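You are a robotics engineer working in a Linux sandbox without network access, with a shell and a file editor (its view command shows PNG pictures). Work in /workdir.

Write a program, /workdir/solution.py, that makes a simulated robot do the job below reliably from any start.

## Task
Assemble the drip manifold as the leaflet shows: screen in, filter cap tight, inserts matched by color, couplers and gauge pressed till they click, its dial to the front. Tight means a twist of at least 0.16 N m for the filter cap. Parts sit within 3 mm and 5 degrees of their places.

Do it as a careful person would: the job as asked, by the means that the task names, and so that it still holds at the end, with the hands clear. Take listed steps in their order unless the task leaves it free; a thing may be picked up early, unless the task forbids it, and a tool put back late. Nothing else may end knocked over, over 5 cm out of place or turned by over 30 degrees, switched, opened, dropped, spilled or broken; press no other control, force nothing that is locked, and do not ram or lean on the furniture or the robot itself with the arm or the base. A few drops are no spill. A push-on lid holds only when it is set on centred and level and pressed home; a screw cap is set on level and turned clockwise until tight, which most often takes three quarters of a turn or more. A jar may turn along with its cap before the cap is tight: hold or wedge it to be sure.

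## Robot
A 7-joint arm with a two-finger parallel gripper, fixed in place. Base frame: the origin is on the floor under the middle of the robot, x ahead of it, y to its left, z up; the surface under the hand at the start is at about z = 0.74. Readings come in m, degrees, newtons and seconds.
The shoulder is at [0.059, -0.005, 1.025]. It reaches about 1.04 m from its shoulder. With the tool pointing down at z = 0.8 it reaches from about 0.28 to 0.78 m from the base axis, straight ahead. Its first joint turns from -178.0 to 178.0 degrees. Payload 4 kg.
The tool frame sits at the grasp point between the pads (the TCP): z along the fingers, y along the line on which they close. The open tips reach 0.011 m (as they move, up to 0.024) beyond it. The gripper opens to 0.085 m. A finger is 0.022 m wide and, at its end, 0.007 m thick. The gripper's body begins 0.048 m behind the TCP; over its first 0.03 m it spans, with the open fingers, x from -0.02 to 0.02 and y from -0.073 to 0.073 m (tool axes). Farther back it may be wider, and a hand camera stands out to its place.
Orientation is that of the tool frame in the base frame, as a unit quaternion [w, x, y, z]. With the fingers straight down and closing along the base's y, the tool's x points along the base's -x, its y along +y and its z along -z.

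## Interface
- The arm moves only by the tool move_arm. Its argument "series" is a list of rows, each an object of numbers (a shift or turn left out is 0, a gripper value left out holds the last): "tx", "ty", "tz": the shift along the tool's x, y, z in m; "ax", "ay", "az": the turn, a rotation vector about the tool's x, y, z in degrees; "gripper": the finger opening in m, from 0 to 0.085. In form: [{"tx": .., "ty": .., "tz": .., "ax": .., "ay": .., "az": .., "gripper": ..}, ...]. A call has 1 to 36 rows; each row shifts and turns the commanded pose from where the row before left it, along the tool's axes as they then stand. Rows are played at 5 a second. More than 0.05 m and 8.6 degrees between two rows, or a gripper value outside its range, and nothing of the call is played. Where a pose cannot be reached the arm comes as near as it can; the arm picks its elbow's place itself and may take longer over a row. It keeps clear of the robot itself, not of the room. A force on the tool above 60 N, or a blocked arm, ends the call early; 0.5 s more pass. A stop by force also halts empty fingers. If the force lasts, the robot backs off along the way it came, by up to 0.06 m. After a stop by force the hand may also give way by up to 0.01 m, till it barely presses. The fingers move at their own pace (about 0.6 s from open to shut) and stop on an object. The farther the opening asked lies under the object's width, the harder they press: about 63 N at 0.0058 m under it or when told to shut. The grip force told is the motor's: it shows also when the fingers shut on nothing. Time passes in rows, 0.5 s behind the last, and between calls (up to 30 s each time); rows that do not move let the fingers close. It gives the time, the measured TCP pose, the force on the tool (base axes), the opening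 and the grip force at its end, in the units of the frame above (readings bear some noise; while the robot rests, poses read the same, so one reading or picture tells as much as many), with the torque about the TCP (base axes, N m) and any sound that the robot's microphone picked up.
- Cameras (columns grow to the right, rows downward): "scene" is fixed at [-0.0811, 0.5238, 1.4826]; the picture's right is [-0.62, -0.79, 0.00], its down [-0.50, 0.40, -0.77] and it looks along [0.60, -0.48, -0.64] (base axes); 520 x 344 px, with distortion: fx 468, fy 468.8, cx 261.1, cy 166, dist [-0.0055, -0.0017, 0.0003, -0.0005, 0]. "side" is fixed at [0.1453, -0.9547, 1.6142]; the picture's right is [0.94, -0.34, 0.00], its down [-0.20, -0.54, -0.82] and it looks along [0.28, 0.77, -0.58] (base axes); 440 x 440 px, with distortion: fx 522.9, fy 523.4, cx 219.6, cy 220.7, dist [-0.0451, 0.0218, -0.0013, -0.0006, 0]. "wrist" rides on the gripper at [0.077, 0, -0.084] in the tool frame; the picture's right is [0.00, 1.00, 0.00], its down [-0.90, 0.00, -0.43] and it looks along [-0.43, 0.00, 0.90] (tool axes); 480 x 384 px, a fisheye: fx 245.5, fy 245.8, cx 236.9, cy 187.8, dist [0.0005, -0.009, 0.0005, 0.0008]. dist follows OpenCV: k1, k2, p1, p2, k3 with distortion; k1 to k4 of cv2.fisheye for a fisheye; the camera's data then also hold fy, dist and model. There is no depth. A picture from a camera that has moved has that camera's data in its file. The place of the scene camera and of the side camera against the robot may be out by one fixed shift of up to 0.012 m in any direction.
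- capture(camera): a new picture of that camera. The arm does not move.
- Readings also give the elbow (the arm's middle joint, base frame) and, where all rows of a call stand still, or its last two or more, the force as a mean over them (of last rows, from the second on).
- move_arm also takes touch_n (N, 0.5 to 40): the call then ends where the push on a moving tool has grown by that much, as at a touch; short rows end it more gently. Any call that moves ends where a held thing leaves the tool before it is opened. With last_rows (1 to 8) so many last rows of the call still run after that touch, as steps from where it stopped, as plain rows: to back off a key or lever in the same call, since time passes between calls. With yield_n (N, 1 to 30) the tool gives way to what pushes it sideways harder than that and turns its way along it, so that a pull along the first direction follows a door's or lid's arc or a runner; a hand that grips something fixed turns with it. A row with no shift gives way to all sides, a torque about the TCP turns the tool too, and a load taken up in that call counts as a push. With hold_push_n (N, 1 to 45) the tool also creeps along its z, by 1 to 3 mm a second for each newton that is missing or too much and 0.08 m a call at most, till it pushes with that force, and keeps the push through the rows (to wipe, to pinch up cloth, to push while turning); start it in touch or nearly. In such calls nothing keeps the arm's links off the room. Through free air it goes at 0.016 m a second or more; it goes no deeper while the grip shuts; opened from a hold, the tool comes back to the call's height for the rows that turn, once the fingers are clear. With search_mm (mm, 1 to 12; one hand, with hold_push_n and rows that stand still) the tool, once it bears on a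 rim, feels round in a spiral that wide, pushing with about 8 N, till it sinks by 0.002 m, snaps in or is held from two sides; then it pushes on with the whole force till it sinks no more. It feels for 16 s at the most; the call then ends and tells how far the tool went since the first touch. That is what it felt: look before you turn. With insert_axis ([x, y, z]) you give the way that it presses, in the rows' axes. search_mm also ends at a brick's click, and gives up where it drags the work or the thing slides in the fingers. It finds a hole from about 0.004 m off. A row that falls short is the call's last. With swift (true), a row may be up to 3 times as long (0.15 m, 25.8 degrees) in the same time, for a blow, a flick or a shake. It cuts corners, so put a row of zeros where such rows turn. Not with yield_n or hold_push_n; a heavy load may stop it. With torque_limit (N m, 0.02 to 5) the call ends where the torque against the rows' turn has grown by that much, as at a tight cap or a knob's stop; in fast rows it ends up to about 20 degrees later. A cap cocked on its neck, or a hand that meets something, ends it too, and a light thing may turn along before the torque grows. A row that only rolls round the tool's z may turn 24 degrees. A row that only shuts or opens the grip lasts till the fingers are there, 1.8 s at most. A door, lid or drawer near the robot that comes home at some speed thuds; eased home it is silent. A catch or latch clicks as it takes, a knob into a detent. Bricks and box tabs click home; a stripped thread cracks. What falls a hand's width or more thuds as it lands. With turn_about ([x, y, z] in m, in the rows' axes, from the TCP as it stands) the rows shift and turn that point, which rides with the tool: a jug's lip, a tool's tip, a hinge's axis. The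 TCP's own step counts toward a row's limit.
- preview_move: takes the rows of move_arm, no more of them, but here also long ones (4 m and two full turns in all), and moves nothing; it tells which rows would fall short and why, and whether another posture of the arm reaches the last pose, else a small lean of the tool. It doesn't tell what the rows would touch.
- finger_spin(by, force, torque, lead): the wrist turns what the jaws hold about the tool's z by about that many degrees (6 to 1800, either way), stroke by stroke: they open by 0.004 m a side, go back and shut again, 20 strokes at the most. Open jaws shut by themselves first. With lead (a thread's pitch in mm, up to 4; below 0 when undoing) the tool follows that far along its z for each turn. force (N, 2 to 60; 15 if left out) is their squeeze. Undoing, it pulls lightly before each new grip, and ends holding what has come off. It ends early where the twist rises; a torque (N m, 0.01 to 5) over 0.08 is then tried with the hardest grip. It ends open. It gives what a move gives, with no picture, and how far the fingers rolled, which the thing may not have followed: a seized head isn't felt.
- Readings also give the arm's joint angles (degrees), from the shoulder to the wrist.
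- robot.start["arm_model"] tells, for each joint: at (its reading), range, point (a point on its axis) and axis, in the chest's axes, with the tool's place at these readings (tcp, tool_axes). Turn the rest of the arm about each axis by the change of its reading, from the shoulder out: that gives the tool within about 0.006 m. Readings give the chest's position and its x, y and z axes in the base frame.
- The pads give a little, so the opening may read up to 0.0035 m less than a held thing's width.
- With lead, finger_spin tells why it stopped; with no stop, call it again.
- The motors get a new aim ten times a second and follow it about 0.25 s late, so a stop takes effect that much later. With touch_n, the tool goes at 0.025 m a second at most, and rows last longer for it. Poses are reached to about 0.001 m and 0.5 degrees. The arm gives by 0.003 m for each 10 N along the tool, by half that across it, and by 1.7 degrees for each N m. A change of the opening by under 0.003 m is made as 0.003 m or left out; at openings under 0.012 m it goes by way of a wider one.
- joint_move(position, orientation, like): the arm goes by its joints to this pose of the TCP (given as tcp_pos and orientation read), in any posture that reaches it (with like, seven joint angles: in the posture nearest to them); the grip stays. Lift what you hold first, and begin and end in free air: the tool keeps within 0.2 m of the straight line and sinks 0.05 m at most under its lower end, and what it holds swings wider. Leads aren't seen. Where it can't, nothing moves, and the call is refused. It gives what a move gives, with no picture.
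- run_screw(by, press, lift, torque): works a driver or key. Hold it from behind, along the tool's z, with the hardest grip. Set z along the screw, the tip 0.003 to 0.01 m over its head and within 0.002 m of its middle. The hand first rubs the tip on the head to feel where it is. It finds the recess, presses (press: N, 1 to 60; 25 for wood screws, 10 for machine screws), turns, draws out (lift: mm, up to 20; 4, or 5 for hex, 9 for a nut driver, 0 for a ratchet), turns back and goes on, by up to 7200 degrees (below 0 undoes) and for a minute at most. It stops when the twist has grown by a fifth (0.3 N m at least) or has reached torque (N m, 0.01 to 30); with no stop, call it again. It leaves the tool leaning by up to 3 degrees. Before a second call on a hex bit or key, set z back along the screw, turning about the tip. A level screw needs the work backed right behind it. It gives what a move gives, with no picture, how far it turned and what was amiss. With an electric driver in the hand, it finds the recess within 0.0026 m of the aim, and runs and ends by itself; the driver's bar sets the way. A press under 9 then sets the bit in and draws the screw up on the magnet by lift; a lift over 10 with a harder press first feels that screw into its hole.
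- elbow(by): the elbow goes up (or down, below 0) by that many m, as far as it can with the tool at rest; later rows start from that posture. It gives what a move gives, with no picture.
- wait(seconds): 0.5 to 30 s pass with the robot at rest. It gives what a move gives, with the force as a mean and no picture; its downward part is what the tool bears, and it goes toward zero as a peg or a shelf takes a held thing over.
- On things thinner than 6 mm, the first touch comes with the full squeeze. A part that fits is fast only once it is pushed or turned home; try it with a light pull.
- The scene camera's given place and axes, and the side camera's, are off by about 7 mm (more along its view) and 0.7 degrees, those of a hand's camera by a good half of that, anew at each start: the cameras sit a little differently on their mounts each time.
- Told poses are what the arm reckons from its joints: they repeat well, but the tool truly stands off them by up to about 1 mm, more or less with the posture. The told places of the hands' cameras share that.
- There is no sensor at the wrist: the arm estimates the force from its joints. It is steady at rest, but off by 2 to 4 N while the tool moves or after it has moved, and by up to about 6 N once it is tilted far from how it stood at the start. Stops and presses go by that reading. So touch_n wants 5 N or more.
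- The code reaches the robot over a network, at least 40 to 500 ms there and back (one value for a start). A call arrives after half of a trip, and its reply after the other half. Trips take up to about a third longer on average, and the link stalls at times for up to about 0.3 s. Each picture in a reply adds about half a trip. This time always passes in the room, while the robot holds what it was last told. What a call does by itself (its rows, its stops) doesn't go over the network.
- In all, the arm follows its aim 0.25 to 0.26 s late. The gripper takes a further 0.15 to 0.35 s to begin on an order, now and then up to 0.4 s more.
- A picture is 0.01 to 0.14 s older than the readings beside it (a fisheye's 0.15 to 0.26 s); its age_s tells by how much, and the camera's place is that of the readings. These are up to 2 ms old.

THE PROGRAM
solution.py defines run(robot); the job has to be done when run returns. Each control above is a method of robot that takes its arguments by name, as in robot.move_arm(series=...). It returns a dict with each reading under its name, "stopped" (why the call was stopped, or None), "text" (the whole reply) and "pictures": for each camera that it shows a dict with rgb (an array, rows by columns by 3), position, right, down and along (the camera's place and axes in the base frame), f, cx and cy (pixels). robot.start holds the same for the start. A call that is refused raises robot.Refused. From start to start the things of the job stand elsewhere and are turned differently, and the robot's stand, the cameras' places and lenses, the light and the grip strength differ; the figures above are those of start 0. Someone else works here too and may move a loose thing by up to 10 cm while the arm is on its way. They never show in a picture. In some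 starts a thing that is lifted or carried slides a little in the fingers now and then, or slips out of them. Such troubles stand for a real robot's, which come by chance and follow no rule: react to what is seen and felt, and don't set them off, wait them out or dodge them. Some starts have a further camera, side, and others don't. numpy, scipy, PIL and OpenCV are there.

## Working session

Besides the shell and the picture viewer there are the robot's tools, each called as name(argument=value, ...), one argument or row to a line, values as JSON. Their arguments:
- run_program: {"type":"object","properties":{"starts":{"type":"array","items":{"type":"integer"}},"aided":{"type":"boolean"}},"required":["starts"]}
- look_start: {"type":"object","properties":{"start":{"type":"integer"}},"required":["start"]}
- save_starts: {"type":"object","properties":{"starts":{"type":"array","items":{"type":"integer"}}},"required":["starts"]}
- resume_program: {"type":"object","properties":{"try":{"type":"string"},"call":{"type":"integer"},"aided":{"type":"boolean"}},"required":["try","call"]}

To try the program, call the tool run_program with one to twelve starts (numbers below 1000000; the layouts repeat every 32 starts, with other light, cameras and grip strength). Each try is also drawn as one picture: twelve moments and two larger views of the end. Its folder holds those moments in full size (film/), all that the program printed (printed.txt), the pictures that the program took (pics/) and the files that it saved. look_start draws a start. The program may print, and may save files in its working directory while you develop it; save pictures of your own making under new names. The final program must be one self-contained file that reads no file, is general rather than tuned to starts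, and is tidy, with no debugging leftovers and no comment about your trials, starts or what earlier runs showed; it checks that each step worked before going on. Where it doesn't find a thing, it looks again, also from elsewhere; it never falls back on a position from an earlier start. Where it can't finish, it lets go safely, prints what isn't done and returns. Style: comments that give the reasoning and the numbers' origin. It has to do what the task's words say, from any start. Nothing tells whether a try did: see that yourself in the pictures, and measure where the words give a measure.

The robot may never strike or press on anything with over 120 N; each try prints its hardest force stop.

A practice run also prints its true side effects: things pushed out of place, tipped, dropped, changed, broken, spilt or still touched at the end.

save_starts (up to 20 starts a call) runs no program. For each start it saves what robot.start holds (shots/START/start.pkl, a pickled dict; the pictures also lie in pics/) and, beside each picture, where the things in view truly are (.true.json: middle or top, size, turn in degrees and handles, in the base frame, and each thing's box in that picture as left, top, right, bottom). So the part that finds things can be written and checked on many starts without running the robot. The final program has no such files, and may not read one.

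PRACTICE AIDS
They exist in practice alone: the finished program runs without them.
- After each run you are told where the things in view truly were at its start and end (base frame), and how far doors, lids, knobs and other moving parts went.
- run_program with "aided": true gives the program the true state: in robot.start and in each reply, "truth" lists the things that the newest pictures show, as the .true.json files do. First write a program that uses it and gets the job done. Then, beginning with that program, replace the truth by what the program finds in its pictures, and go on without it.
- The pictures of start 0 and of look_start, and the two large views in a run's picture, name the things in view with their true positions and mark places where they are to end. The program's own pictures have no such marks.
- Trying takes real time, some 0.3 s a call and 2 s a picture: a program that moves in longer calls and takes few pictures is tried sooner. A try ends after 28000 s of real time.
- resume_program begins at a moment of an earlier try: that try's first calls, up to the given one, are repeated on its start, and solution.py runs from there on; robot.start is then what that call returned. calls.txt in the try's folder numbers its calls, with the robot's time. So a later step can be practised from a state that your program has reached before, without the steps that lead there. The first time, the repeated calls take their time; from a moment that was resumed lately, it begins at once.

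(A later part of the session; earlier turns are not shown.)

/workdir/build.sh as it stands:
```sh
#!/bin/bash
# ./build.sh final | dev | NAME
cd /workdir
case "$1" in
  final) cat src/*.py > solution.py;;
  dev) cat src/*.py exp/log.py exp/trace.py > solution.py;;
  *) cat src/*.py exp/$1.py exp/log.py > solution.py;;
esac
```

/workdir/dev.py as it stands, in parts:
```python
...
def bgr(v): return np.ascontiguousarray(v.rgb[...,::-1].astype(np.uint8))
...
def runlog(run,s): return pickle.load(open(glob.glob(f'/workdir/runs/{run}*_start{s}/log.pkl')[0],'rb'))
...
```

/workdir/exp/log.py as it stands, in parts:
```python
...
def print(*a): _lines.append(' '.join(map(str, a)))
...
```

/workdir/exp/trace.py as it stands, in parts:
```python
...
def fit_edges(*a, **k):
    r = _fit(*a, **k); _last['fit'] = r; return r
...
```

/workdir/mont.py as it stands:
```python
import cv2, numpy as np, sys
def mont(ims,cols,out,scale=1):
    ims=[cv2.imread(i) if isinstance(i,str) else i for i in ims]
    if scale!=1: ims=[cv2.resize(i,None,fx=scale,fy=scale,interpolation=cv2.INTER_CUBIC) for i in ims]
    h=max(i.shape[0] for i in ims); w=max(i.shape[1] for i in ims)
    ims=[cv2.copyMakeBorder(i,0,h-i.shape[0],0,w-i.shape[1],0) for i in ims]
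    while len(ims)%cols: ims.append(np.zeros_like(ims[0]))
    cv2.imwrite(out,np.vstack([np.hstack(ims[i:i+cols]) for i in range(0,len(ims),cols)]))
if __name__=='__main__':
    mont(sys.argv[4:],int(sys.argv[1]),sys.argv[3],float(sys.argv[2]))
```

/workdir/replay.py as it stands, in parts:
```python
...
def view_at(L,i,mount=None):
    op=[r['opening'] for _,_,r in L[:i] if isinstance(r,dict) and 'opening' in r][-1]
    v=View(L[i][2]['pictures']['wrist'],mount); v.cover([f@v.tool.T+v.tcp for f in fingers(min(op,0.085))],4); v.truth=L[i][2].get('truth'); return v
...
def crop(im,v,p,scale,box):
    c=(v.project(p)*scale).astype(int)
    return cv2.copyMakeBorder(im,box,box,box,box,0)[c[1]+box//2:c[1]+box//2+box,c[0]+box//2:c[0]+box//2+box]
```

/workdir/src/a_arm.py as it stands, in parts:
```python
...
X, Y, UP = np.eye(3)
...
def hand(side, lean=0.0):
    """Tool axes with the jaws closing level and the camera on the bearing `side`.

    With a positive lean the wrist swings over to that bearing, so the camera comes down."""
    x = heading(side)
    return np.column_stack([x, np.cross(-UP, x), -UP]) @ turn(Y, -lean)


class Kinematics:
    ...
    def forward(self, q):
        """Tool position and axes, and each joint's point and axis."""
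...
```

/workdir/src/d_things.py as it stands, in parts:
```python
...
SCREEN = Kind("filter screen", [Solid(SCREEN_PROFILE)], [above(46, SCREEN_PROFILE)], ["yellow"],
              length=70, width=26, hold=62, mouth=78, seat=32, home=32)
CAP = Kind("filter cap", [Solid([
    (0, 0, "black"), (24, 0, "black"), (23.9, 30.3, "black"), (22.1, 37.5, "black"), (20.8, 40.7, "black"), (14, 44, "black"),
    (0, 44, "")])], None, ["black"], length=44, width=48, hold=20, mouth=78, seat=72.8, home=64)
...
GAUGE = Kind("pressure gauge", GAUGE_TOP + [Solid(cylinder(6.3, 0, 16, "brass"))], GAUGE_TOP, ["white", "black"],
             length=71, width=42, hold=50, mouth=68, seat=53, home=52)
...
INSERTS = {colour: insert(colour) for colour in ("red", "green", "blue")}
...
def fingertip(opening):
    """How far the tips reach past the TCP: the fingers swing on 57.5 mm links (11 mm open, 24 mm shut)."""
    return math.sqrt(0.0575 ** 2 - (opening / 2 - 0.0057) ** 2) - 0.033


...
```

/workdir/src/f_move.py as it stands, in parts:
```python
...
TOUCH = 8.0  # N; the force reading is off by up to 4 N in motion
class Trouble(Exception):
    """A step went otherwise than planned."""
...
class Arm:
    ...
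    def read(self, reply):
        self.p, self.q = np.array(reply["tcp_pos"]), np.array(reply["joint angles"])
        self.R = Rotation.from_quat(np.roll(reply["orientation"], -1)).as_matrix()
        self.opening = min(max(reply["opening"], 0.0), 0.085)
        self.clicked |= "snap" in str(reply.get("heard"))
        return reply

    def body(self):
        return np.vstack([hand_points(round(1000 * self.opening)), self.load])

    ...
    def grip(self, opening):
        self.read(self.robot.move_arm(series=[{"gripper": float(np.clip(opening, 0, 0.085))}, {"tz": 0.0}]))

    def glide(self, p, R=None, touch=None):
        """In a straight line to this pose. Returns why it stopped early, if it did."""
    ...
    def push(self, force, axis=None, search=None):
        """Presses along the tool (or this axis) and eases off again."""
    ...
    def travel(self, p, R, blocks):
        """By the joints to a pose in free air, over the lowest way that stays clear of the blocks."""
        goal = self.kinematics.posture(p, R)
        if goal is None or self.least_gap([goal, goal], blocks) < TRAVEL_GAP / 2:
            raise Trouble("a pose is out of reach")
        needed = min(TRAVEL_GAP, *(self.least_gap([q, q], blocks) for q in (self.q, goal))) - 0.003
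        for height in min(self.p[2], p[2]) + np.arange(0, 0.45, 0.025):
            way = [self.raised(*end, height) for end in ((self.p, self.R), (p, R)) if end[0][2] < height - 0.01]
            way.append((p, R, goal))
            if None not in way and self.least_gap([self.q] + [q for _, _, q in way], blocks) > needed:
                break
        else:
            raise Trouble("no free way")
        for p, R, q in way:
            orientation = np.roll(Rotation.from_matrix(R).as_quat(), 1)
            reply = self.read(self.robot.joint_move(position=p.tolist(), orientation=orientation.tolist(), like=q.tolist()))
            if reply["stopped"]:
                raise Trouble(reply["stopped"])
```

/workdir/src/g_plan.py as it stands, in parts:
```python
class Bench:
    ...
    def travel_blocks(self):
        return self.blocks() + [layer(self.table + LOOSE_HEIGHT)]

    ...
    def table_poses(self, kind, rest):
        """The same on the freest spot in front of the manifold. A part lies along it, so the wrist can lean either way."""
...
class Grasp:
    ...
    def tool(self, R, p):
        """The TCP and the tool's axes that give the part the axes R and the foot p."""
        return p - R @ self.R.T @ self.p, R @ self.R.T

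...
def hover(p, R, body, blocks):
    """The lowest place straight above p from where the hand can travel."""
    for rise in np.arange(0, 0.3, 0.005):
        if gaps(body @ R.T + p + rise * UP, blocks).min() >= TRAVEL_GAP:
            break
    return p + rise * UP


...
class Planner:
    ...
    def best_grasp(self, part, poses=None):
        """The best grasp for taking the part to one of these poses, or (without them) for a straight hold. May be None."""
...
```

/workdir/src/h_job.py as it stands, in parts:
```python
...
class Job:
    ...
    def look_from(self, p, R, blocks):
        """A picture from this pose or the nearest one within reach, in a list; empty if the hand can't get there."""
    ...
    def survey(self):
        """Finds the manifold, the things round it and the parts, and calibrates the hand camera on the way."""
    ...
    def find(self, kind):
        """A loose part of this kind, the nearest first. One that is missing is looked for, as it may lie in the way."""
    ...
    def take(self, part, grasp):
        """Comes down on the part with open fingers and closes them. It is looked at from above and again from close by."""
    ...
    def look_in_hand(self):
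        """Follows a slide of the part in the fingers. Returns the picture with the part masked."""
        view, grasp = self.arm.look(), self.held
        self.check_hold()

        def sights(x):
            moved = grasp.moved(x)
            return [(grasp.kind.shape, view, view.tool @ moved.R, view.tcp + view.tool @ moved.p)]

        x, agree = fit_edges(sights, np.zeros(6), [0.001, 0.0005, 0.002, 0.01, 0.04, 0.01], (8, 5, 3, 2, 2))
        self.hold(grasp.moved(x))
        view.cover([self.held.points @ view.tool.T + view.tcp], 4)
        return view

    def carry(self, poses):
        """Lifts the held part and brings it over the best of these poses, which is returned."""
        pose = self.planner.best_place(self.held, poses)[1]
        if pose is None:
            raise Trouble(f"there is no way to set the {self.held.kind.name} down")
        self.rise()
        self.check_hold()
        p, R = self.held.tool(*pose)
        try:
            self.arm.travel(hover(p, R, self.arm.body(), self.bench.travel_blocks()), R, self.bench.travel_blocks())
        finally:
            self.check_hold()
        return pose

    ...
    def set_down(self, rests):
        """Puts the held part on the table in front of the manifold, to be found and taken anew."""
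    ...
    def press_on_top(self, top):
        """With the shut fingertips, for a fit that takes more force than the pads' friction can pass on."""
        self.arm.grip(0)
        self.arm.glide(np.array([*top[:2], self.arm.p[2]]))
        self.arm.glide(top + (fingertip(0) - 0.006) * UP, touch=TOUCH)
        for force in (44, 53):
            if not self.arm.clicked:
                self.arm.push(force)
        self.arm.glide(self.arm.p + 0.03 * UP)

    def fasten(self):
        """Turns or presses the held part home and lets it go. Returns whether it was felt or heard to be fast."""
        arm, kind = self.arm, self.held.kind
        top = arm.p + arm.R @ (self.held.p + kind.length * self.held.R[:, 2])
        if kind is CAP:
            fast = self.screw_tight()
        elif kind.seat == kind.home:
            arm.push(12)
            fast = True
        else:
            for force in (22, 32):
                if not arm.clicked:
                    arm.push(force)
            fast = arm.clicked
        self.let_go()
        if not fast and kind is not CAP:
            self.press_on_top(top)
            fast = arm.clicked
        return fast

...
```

View /workdir/view/a.png

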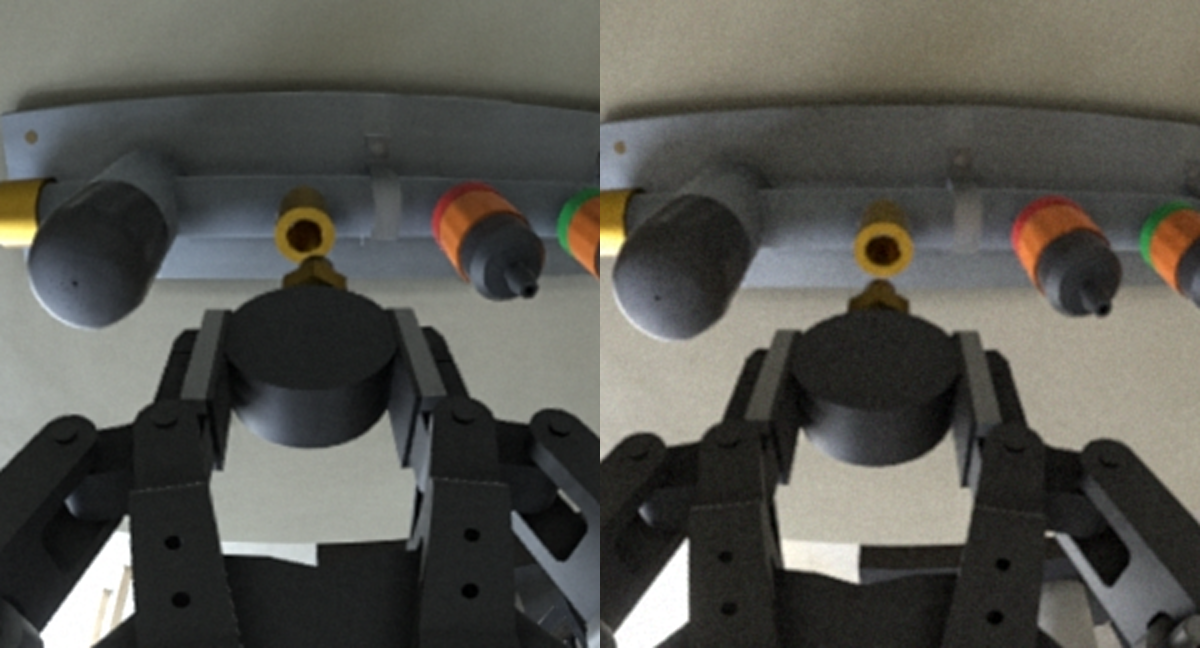

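```bash
cd /workdir && python3 - <<'E'
p='src/f_move.py'; s=open(p).read()
a=s.index('        for p, R, q in way:\n            orientation')
s=s[:a]+'''        for pose in way:
            self.swing(*pose)

    def swing(self, p, R, q, splits=3):
        """One move by the joints. It is refused if it bows too far from the straight line, and is then made in halves."""
        orientation = np.roll(Rotation.from_matrix(R).as_quat(), 1)
        try:
            reply = self.read(self.robot.joint_move(position=p.tolist(), orientation=orientation.tolist(), like=q.tolist()))
        except self.robot.Refused as refusal:
            if not splits:
                raise Trouble(str(refusal)) from refusal
            middle = (self.q + q) / 2
            self.swing(*self.kinematics.forward(middle)[:2], middle, splits - 1)
            return self.swing(p, R, q, splits - 1)
        if reply["stopped"]:
            raise Trouble(reply["stopped"])
'''
open(p,'w').write(s)
p='src/h_job.py'; s=open(p).read()
s=s.replace('''        self.arm.grip(0)
        self.arm.glide(np.array([*top[:2], self.arm.p[2]]))
        self.arm.glide(top + (fingertip(0) - 0.006) * UP, touch=TOUCH)
        for force in (44, 53):
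            if not self.arm.clicked:
                self.arm.push(force)
        self.arm.glide(self.arm.p + 0.03 * UP)
''','''        arm, touching = self.arm, top + fingertip(0) * UP
        arm.glide(touching + 0.012 * UP)
        arm.grip(0)
        arm.glide(touching - 0.008 * UP, touch=TOUCH)
        for force in (32, 44, 53):  # a push fit takes up to 45 N, and the reading may be 4 N out
            if not arm.clicked:
                arm.push(force)
        arm.glide(touching + 0.02 * UP)
''')
s=s.replace('''            for force in (22, 32):
                if not arm.clicked:
                    arm.push(force)
            fast = arm.clicked
''','''            arm.push(20)
            fast = arm.clicked
''')
s=s.replace('''        x, agree = fit_edges(sights, np.zeros(6), [0.001, 0.0005, 0.002, 0.01, 0.04, 0.01], (8, 5, 3, 2, 2))
''','''        # A part can pivot between the pads, and the gauge can also roll on its rim.
        spin = np.hypot([0.01, 0.04, 0.01], 0.05 * grasp.R[:, 1] * (grasp.kind is GAUGE))
        x, _ = fit_edges(sights, np.zeros(6), [0.001, 0.0005, 0.002, *spin], (8, 5, 3, 2, 2))
''')
s=s.replace('''        p, R = self.held.tool(*pose)
        try:
            self.arm.travel(hover(p, R, self.arm.body(), self.bench.travel_blocks()), R, self.bench.travel_blocks())
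''','''        p, R = self.held.tool(*pose)
        blocks = self.bench.travel_blocks()
        try:
            # 15 mm more than is needed, so that the camera sees the part's foot clear of the port behind it.
            self.arm.travel(hover(p, R, self.arm.body(), blocks) + 0.015 * UP, R, blocks)
''')
open(p,'w').write(s)
E
cat > exp/ends.py <<'E'

def run(robot):
    job = Job(robot); job.survey(); arm, bench = job.arm, job.bench
    for kind in (SCREEN, INSERTS['red'], CAP, GAUGE):
        part = job.find(kind)
        grasp = job.planner.best_grasp(part, bench.table_poses(kind, kind.lying))
        print(kind.name, grasp and grasp.lean)
        if not grasp: continue
        job.take(part, grasp); job.set_down([kind.lying])
        part = job.find(kind); print('  found', part.middle, part.yaw, part.score, kind.rests.index(part.rest), [t for t in robot.truth if kind.name.split()[-1] in t['name'] and np.linalg.norm(t['centre'] - part.middle) < 0.03])
        arm.grip(0.085)
        for side, lean in ((0, 35), (180, 35), (90, 0), (0, 0), (180, 0)):
            R = hand(part.yaw + 90 + side, lean)
            v = job.look_from(hover(part.middle + 0.02 * R[:, 0], R, arm.body(), bench.blocks()), R, bench.blocks())
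            print('  look', side, lean, len(v), len(robot.log) - 1)
E
./build.sh ends
```

```text
(no output)
```

run_program(
  starts=[2],
  aided=true,
)

```text
start 2: the program ran to its end; ended at 330 s after 141 calls; force stops 1, the hardest at 60 N; side effects: dm body is still touched; picture: runs/014_start2/film.png
truly, at the start (base frame, m): filter screen middle [0.541, 0.429, 0.775], turned 55.0 degrees; red flow insert middle [0.7, -0.032, 0.761], turned -90.0 degrees; green flow insert middle [0.608, -0.032, 0.761], turned -90.0 degrees; blue flow insert middle [0.654, -0.032, 0.761], turned -90.0 degrees; filter cap middle [0.699, 0.517, 0.762], turned -87.0 degrees; pressure gauge middle [0.752, -0.032, 0.781], turned -90.0 degrees; hose coupler middle [0.54, -0.109, 0.768], turned -83.0 degrees; hose coupler middle [0.644, -0.117, 0.756], turned 127.0 degrees; hose coupler middle [0.752, -0.128, 0.756], turned 177.0 degrees; drip manifold middle [0.64, 0.24, 0.779], turned -90.0 degrees
truly, at the end (base frame, m): filter screen middle [0.641, 0.264, 0.753], turned -4.0 degrees; red flow insert middle [0.7, -0.032, 0.761], turned -90.0 degrees; green flow insert middle [0.608, -0.032, 0.761], turned -90.0 degrees; blue flow insert middle [0.654, -0.032, 0.761], turned -90.0 degrees; filter cap middle [0.533, 0.357, 0.763], turned 29.0 degrees; pressure gauge middle [0.752, -0.032, 0.781], turned -90.0 degrees; hose coupler middle [0.54, -0.109, 0.768], turned -83.0 degrees; hose coupler middle [0.644, -0.117, 0.756], turned 127.0 degrees; hose coupler middle [0.752, -0.128, 0.756], turned 177.0 degrees; drip manifold middle [0.702, 0.241, 0.779], turned -94.0 degrees; parts holder middle [0.68, -0.032, 0.751], turned -90.0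 degrees; leaflet middle [0.967, 0.148, 0.873], turned -100.0 degrees
filter screen 59.99999999999999|found [0.5107 0.2417 0.7528] 0.6215226274251281 0.7646639653|look 0 35 1 72|look 180 35 1 77|look 90 0 1 82|look 0 0 1 86|look 180 0 1 91|red insert None|filter cap 59.99999999999999|found [0.52   0.3596 0.7641] 0.310923501368892 0.66866676674|look 0 35 0 121|look 180 35 1 124|look 90 0 1 129|look 0 0 1 134|look 180 0 1 139|pressure gauge 29.999999999999993|Traceback (most recent call last):
  File "solution.py", lin 0 fitted
calls 142 pics 31 cpu 43
```

```bash
cd /workdir && cut -c1-260 runs/014_start2/trace.txt; python3 - <<'E'
from dev import *
L=runlog('014',2)
for k in list(range(139,len(L))):
    l=L[k]
    if l[0]!='capture': print(k,l[0],l[1] if l[0]=='joint_move' else l[1]['series'][:1] if 'series' in l[1] else '',l[2]['tcp_pos'],l[2]['opening'],l[2]['contact_force'],l[2]['stopped'])
for k,l in enumerate(L):
    if l[0]=='capture': print(k,[(t['centre'],t['yaw']) for t in l[2]['truth'] if 'manifold' in t['name'] or 'screen' in t['name']]) if k>66 else 0
E
```

```text
filter screen 59.99999999999999
   REFUSED joint_move it found no way there; nothing moved
  found [0.5107 0.2417 0.7528] 0.6215226274251281 0.7646639653288588 1 [{'name': 'filter screen', 'centre': [0.512, 0.241, 0.753], 'size': [0.026, 0.026, 0.07], 'yaw': -180.0, 'tilt': 90, 'foot_top_z': [0.74, 0.766]}]
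  look 0 35 1 72
  look 180 35 1 77
  look 90 0 1 82
  look 0 0 1 86
  look 180 0 1 91
red insert None
filter cap 59.99999999999999
  found [0.52   0.3596 0.7641] 0.310923501368892 0.6686667667415757 1 [{'name': 'filter cap', 'centre': [0.521, 0.359, 0.763], 'size': [0.049, 0.047, 0.044], 'yaw': 0.0, 'tilt': 90, 'foot_top_z': [0.73, 0.797]}]
  look 0 35 0 121
  look 180 35 1 124
  look 90 0 1 129
  look 0 0 1 134
  look 180 0 1 139
pressure gauge 29.999999999999993
   [141] joint_move ['stopped: the force on the tool passed its limit at 60 N (the readings are from after the stop); the commanded pose is now the measured one']
Traceback (most recent call last):
  File "solution.py", line 1413, in run
    try: _run(robot)
         ~~~~^^^^^^^
  File "solution.py", line 1382, in run
    job.take(part, grasp); job.set_down([kind.lying])
    ~~~~~~~~^^^^^^^^^^^^^
  File "solution.py", line 1165, in take
    arm.travel(hover(p, R, arm.body(), self.bench.travel_blocks()), R, self.bench.travel_blocks())
    ~~~~~~~~~~^^^^^^^^^^^^^^^^^^^^^^^^^^^^^^^^^^^^^^^^^^^^^^^^^^^^^^^^^^^^^^^^^^^^^^^^^^^^^^^^^^^^
  File "solution.py", line 868, in travel
    self.swing(*pose)
    ~~~~~~~~~~^^^^^^^
  File "solution.py", line 882, in swing
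    raise Trouble(reply["stopped"])
<run_path>.Trouble: the force on the tool passed its limit at 60 N (the readings are from after the stop); the commanded pose is now the measured one

140 move_arm [{'gripper': 0.058}] [0.52, 0.3393, 0.764] 0.0582 [0.3, 0.4, 0.8] None
141 joint_move {'position': [0.7386742105901163, -0.03106479943406725, 0.858861590737761], 'orientation': [0.25881884258636956, -0.0012083434943629477, 0.9659250704885028, 0.0003237746634939527], 'like': [19.388431965209207, 47.78128586007398, 40.0, 88.98762189377601, -63.195917245735274, 33.259134972345464, -127.98642007344982]} [0.6558, 0.1821, 0.8019] 0.0589 [-1.7, 0.8, 2.3] the force on the tool passed its limit at 60 N (the readings are from after the stop); the commanded pose is now the measured one
68 [([0.512, 0.241, 0.753], -180.0), ([0.64, 0.24, 0.779], -90.0)]
72 [([0.512, 0.241, 0.753], -180.0), ([0.64, 0.24, 0.779], -90.0)]
77 [([0.512, 0.241, 0.753], -180.0), ([0.64, 0.24, 0.779], -90.0)]
82 [([0.512, 0.241, 0.753], -180.0), ([0.64, 0.24, 0.779], -90.0)]
86 [([0.512, 0.241, 0.753], -180.0), ([0.64, 0.24, 0.779], -90.0)]
91 [([0.512, 0.241, 0.753], -180.0), ([0.64, 0.24, 0.779], -90.0)]
96 [([0.617, 0.298, 0.753], 173.0), ([0.685, 0.268, 0.779], -100.0)]
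100 [([0.617, 0.298, 0.753], 173.0), ([0.685, 0.268, 0.779], -100.0)]
114 [([0.617, 0.298, 0.753], 173.0), ([0.685, 0.268, 0.779], -100.0)]
117 [([0.617, 0.298, 0.753], 173.0), ([0.685, 0.268, 0.779], -100.0)]
120 [([0.617, 0.298, 0.753], 173.0), ([0.685, 0.268, 0.779], -100.0)]
124 [([0.617, 0.298, 0.753], 173.0), ([0.685, 0.268, 0.779], -100.0)]
129 [([0.617, 0.298, 0.753], 173.0), ([0.685, 0.268, 0.779], -100.0)]
134 [([0.617, 0.298, 0.753], 173.0), ([0.685, 0.268, 0.779], -100.0)]
139 [([0.617, 0.298, 0.753], 173.0), ([0.685, 0.268, 0.779], -100.0)]
```

View /workdir/runs/014_start2/film.png

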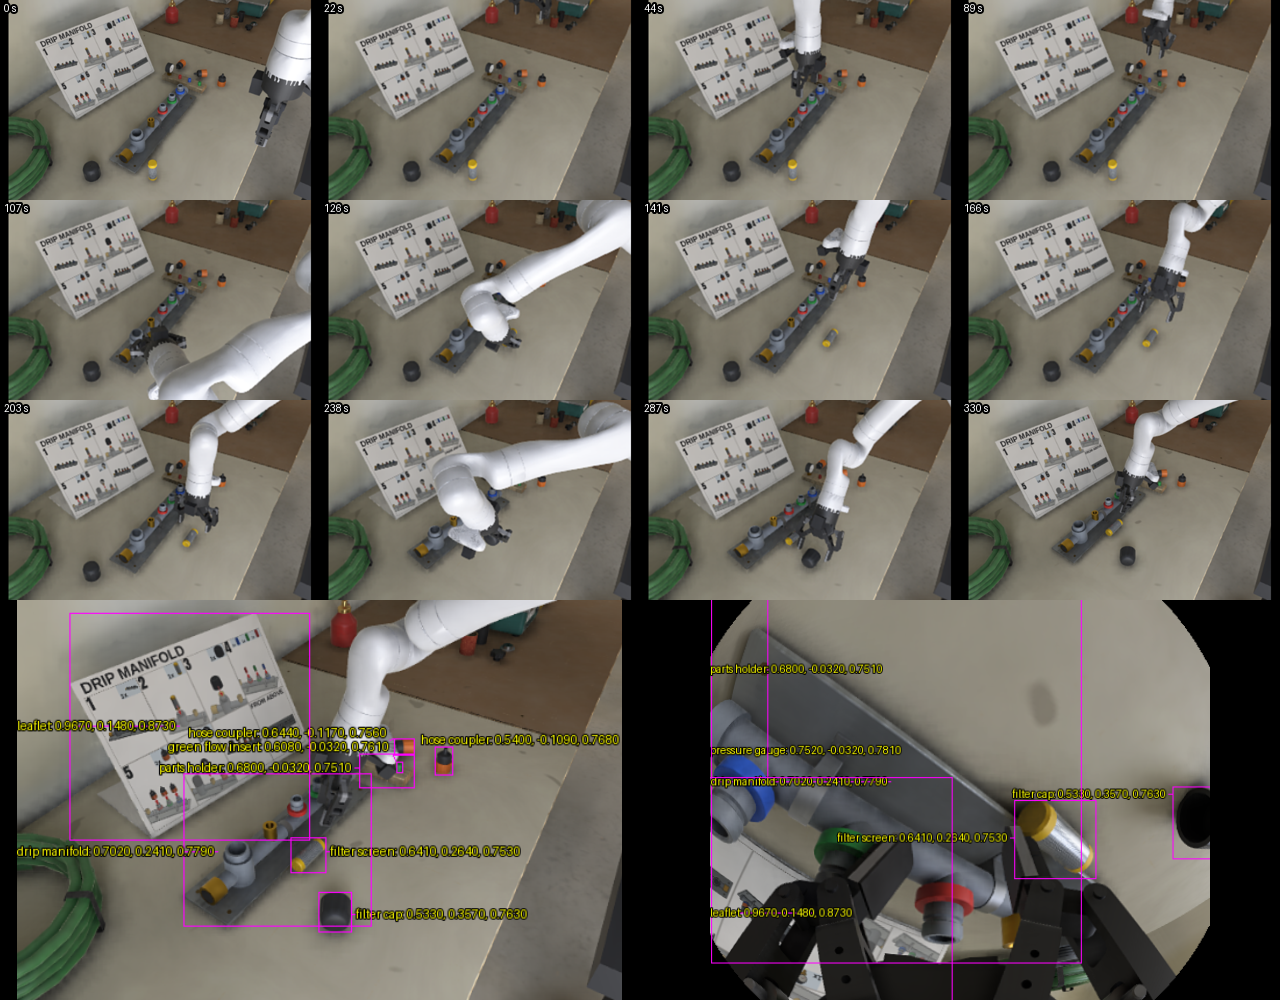

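```bash
cd /workdir && python3 - <<'E'
from replay import *
for run,s,name in (('012',3,'hose coupler'),('012',5,'hose coupler'),('012',7,'filter cap'),('013',18,'hose coupler')):
    L=runlog(run,s); print('==',s); prev=None
    for k,l in enumerate(L):
        if l[0]=='capture':
            T=sorted((tuple(t['centre'][:2]),t['yaw']) for t in l[2]['truth'] if t['name']==name and t['centre'][2]<0.775)
            new=[t for t in T if prev is not None and all(np.hypot(t[0][0]-u[0][0],t[0][1]-u[0][1])>0.01 for u in prev)]
            if new and k>45: print(k,'new',new,'last pic',kprev,Tprev,[(L[j][0][:5],L[j][2]['tcp_pos']) for j in range(kprev+1,k) if L[j][0]!='capture'][-4:])
            prev=(prev or [])+T; kprev=k; Tprev=T
L=runlog('014',2); ims=[]
for i,n in ((72,'screen'),(77,'screen'),(82,'screen'),(86,'screen'),(91,'screen'),(124,'cap'),(129,'cap'),(134,'cap')):
    v=view_at(L,i); t=[t for t in v.truth if n in t['name']][0]
    ims.append(crop(cv2.resize(bgr(v),None,fx=2,fy=2,interpolation=cv2.INTER_CUBIC),v,np.array(t['centre']),2,340))
cv2.imwrite('view/a.png',np.vstack([np.hstack(ims[:4]),np.hstack(ims[4:])]))
E
```

```text
== 3
253 new [((0.605, -0.173), -107.0)] last pic 249 [((0.665, -0.131), -115.0)] [('move_', [0.671, -0.1283, 0.8683]), ('move_', [0.672, -0.129, 0.7731]), ('wait', [0.672, -0.1289, 0.7733])]
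== 5
192 new [((0.575, -0.238), -121.0)] last pic 188 [((0.628, -0.238), -128.0), ((0.742, -0.237), -111.0)] [('move_', [0.635, -0.2371, 0.8683]), ('move_', [0.6345, -0.2383, 0.7734]), ('wait', [0.6345, -0.2383, 0.7736])]
236 new [((0.465, 0.139), 0.0)] last pic 223 [((0.575, -0.238), -121.0), ((0.742, -0.237), -111.0)] [('move_', [0.4654, 0.1518, 0.8574]), ('move_', [0.4653, 0.1518, 0.8574]), ('joint', [0.4652, 0.1679, 0.9404]), ('wait', [0.4652, 0.1678, 0.9402])]
== 7
80 new [((0.721, 0.427), -99.0)] last pic 76 [((0.633, 0.459), -99.0)] [('move_', [0.5725, 0.3062, 0.9026]), ('joint', [0.6306, 0.4582, 0.8549]), ('wait', [0.6307, 0.4582, 0.8552])]
== 18
166 new [((0.4, -0.098), -115.0)] last pic 160 [((0.438, -0.178), -111.0), ((0.513, -0.269), -89.0), ((0.638, -0.264), -92.0)] [('joint', [0.5401, -0.02, 0.8837]), ('joint', [0.4374, -0.1801, 0.8834]), ('joint', [0.438, -0.1802, 0.8577]), ('wait', [0.4378, -0.1801, 0.8581])]
```

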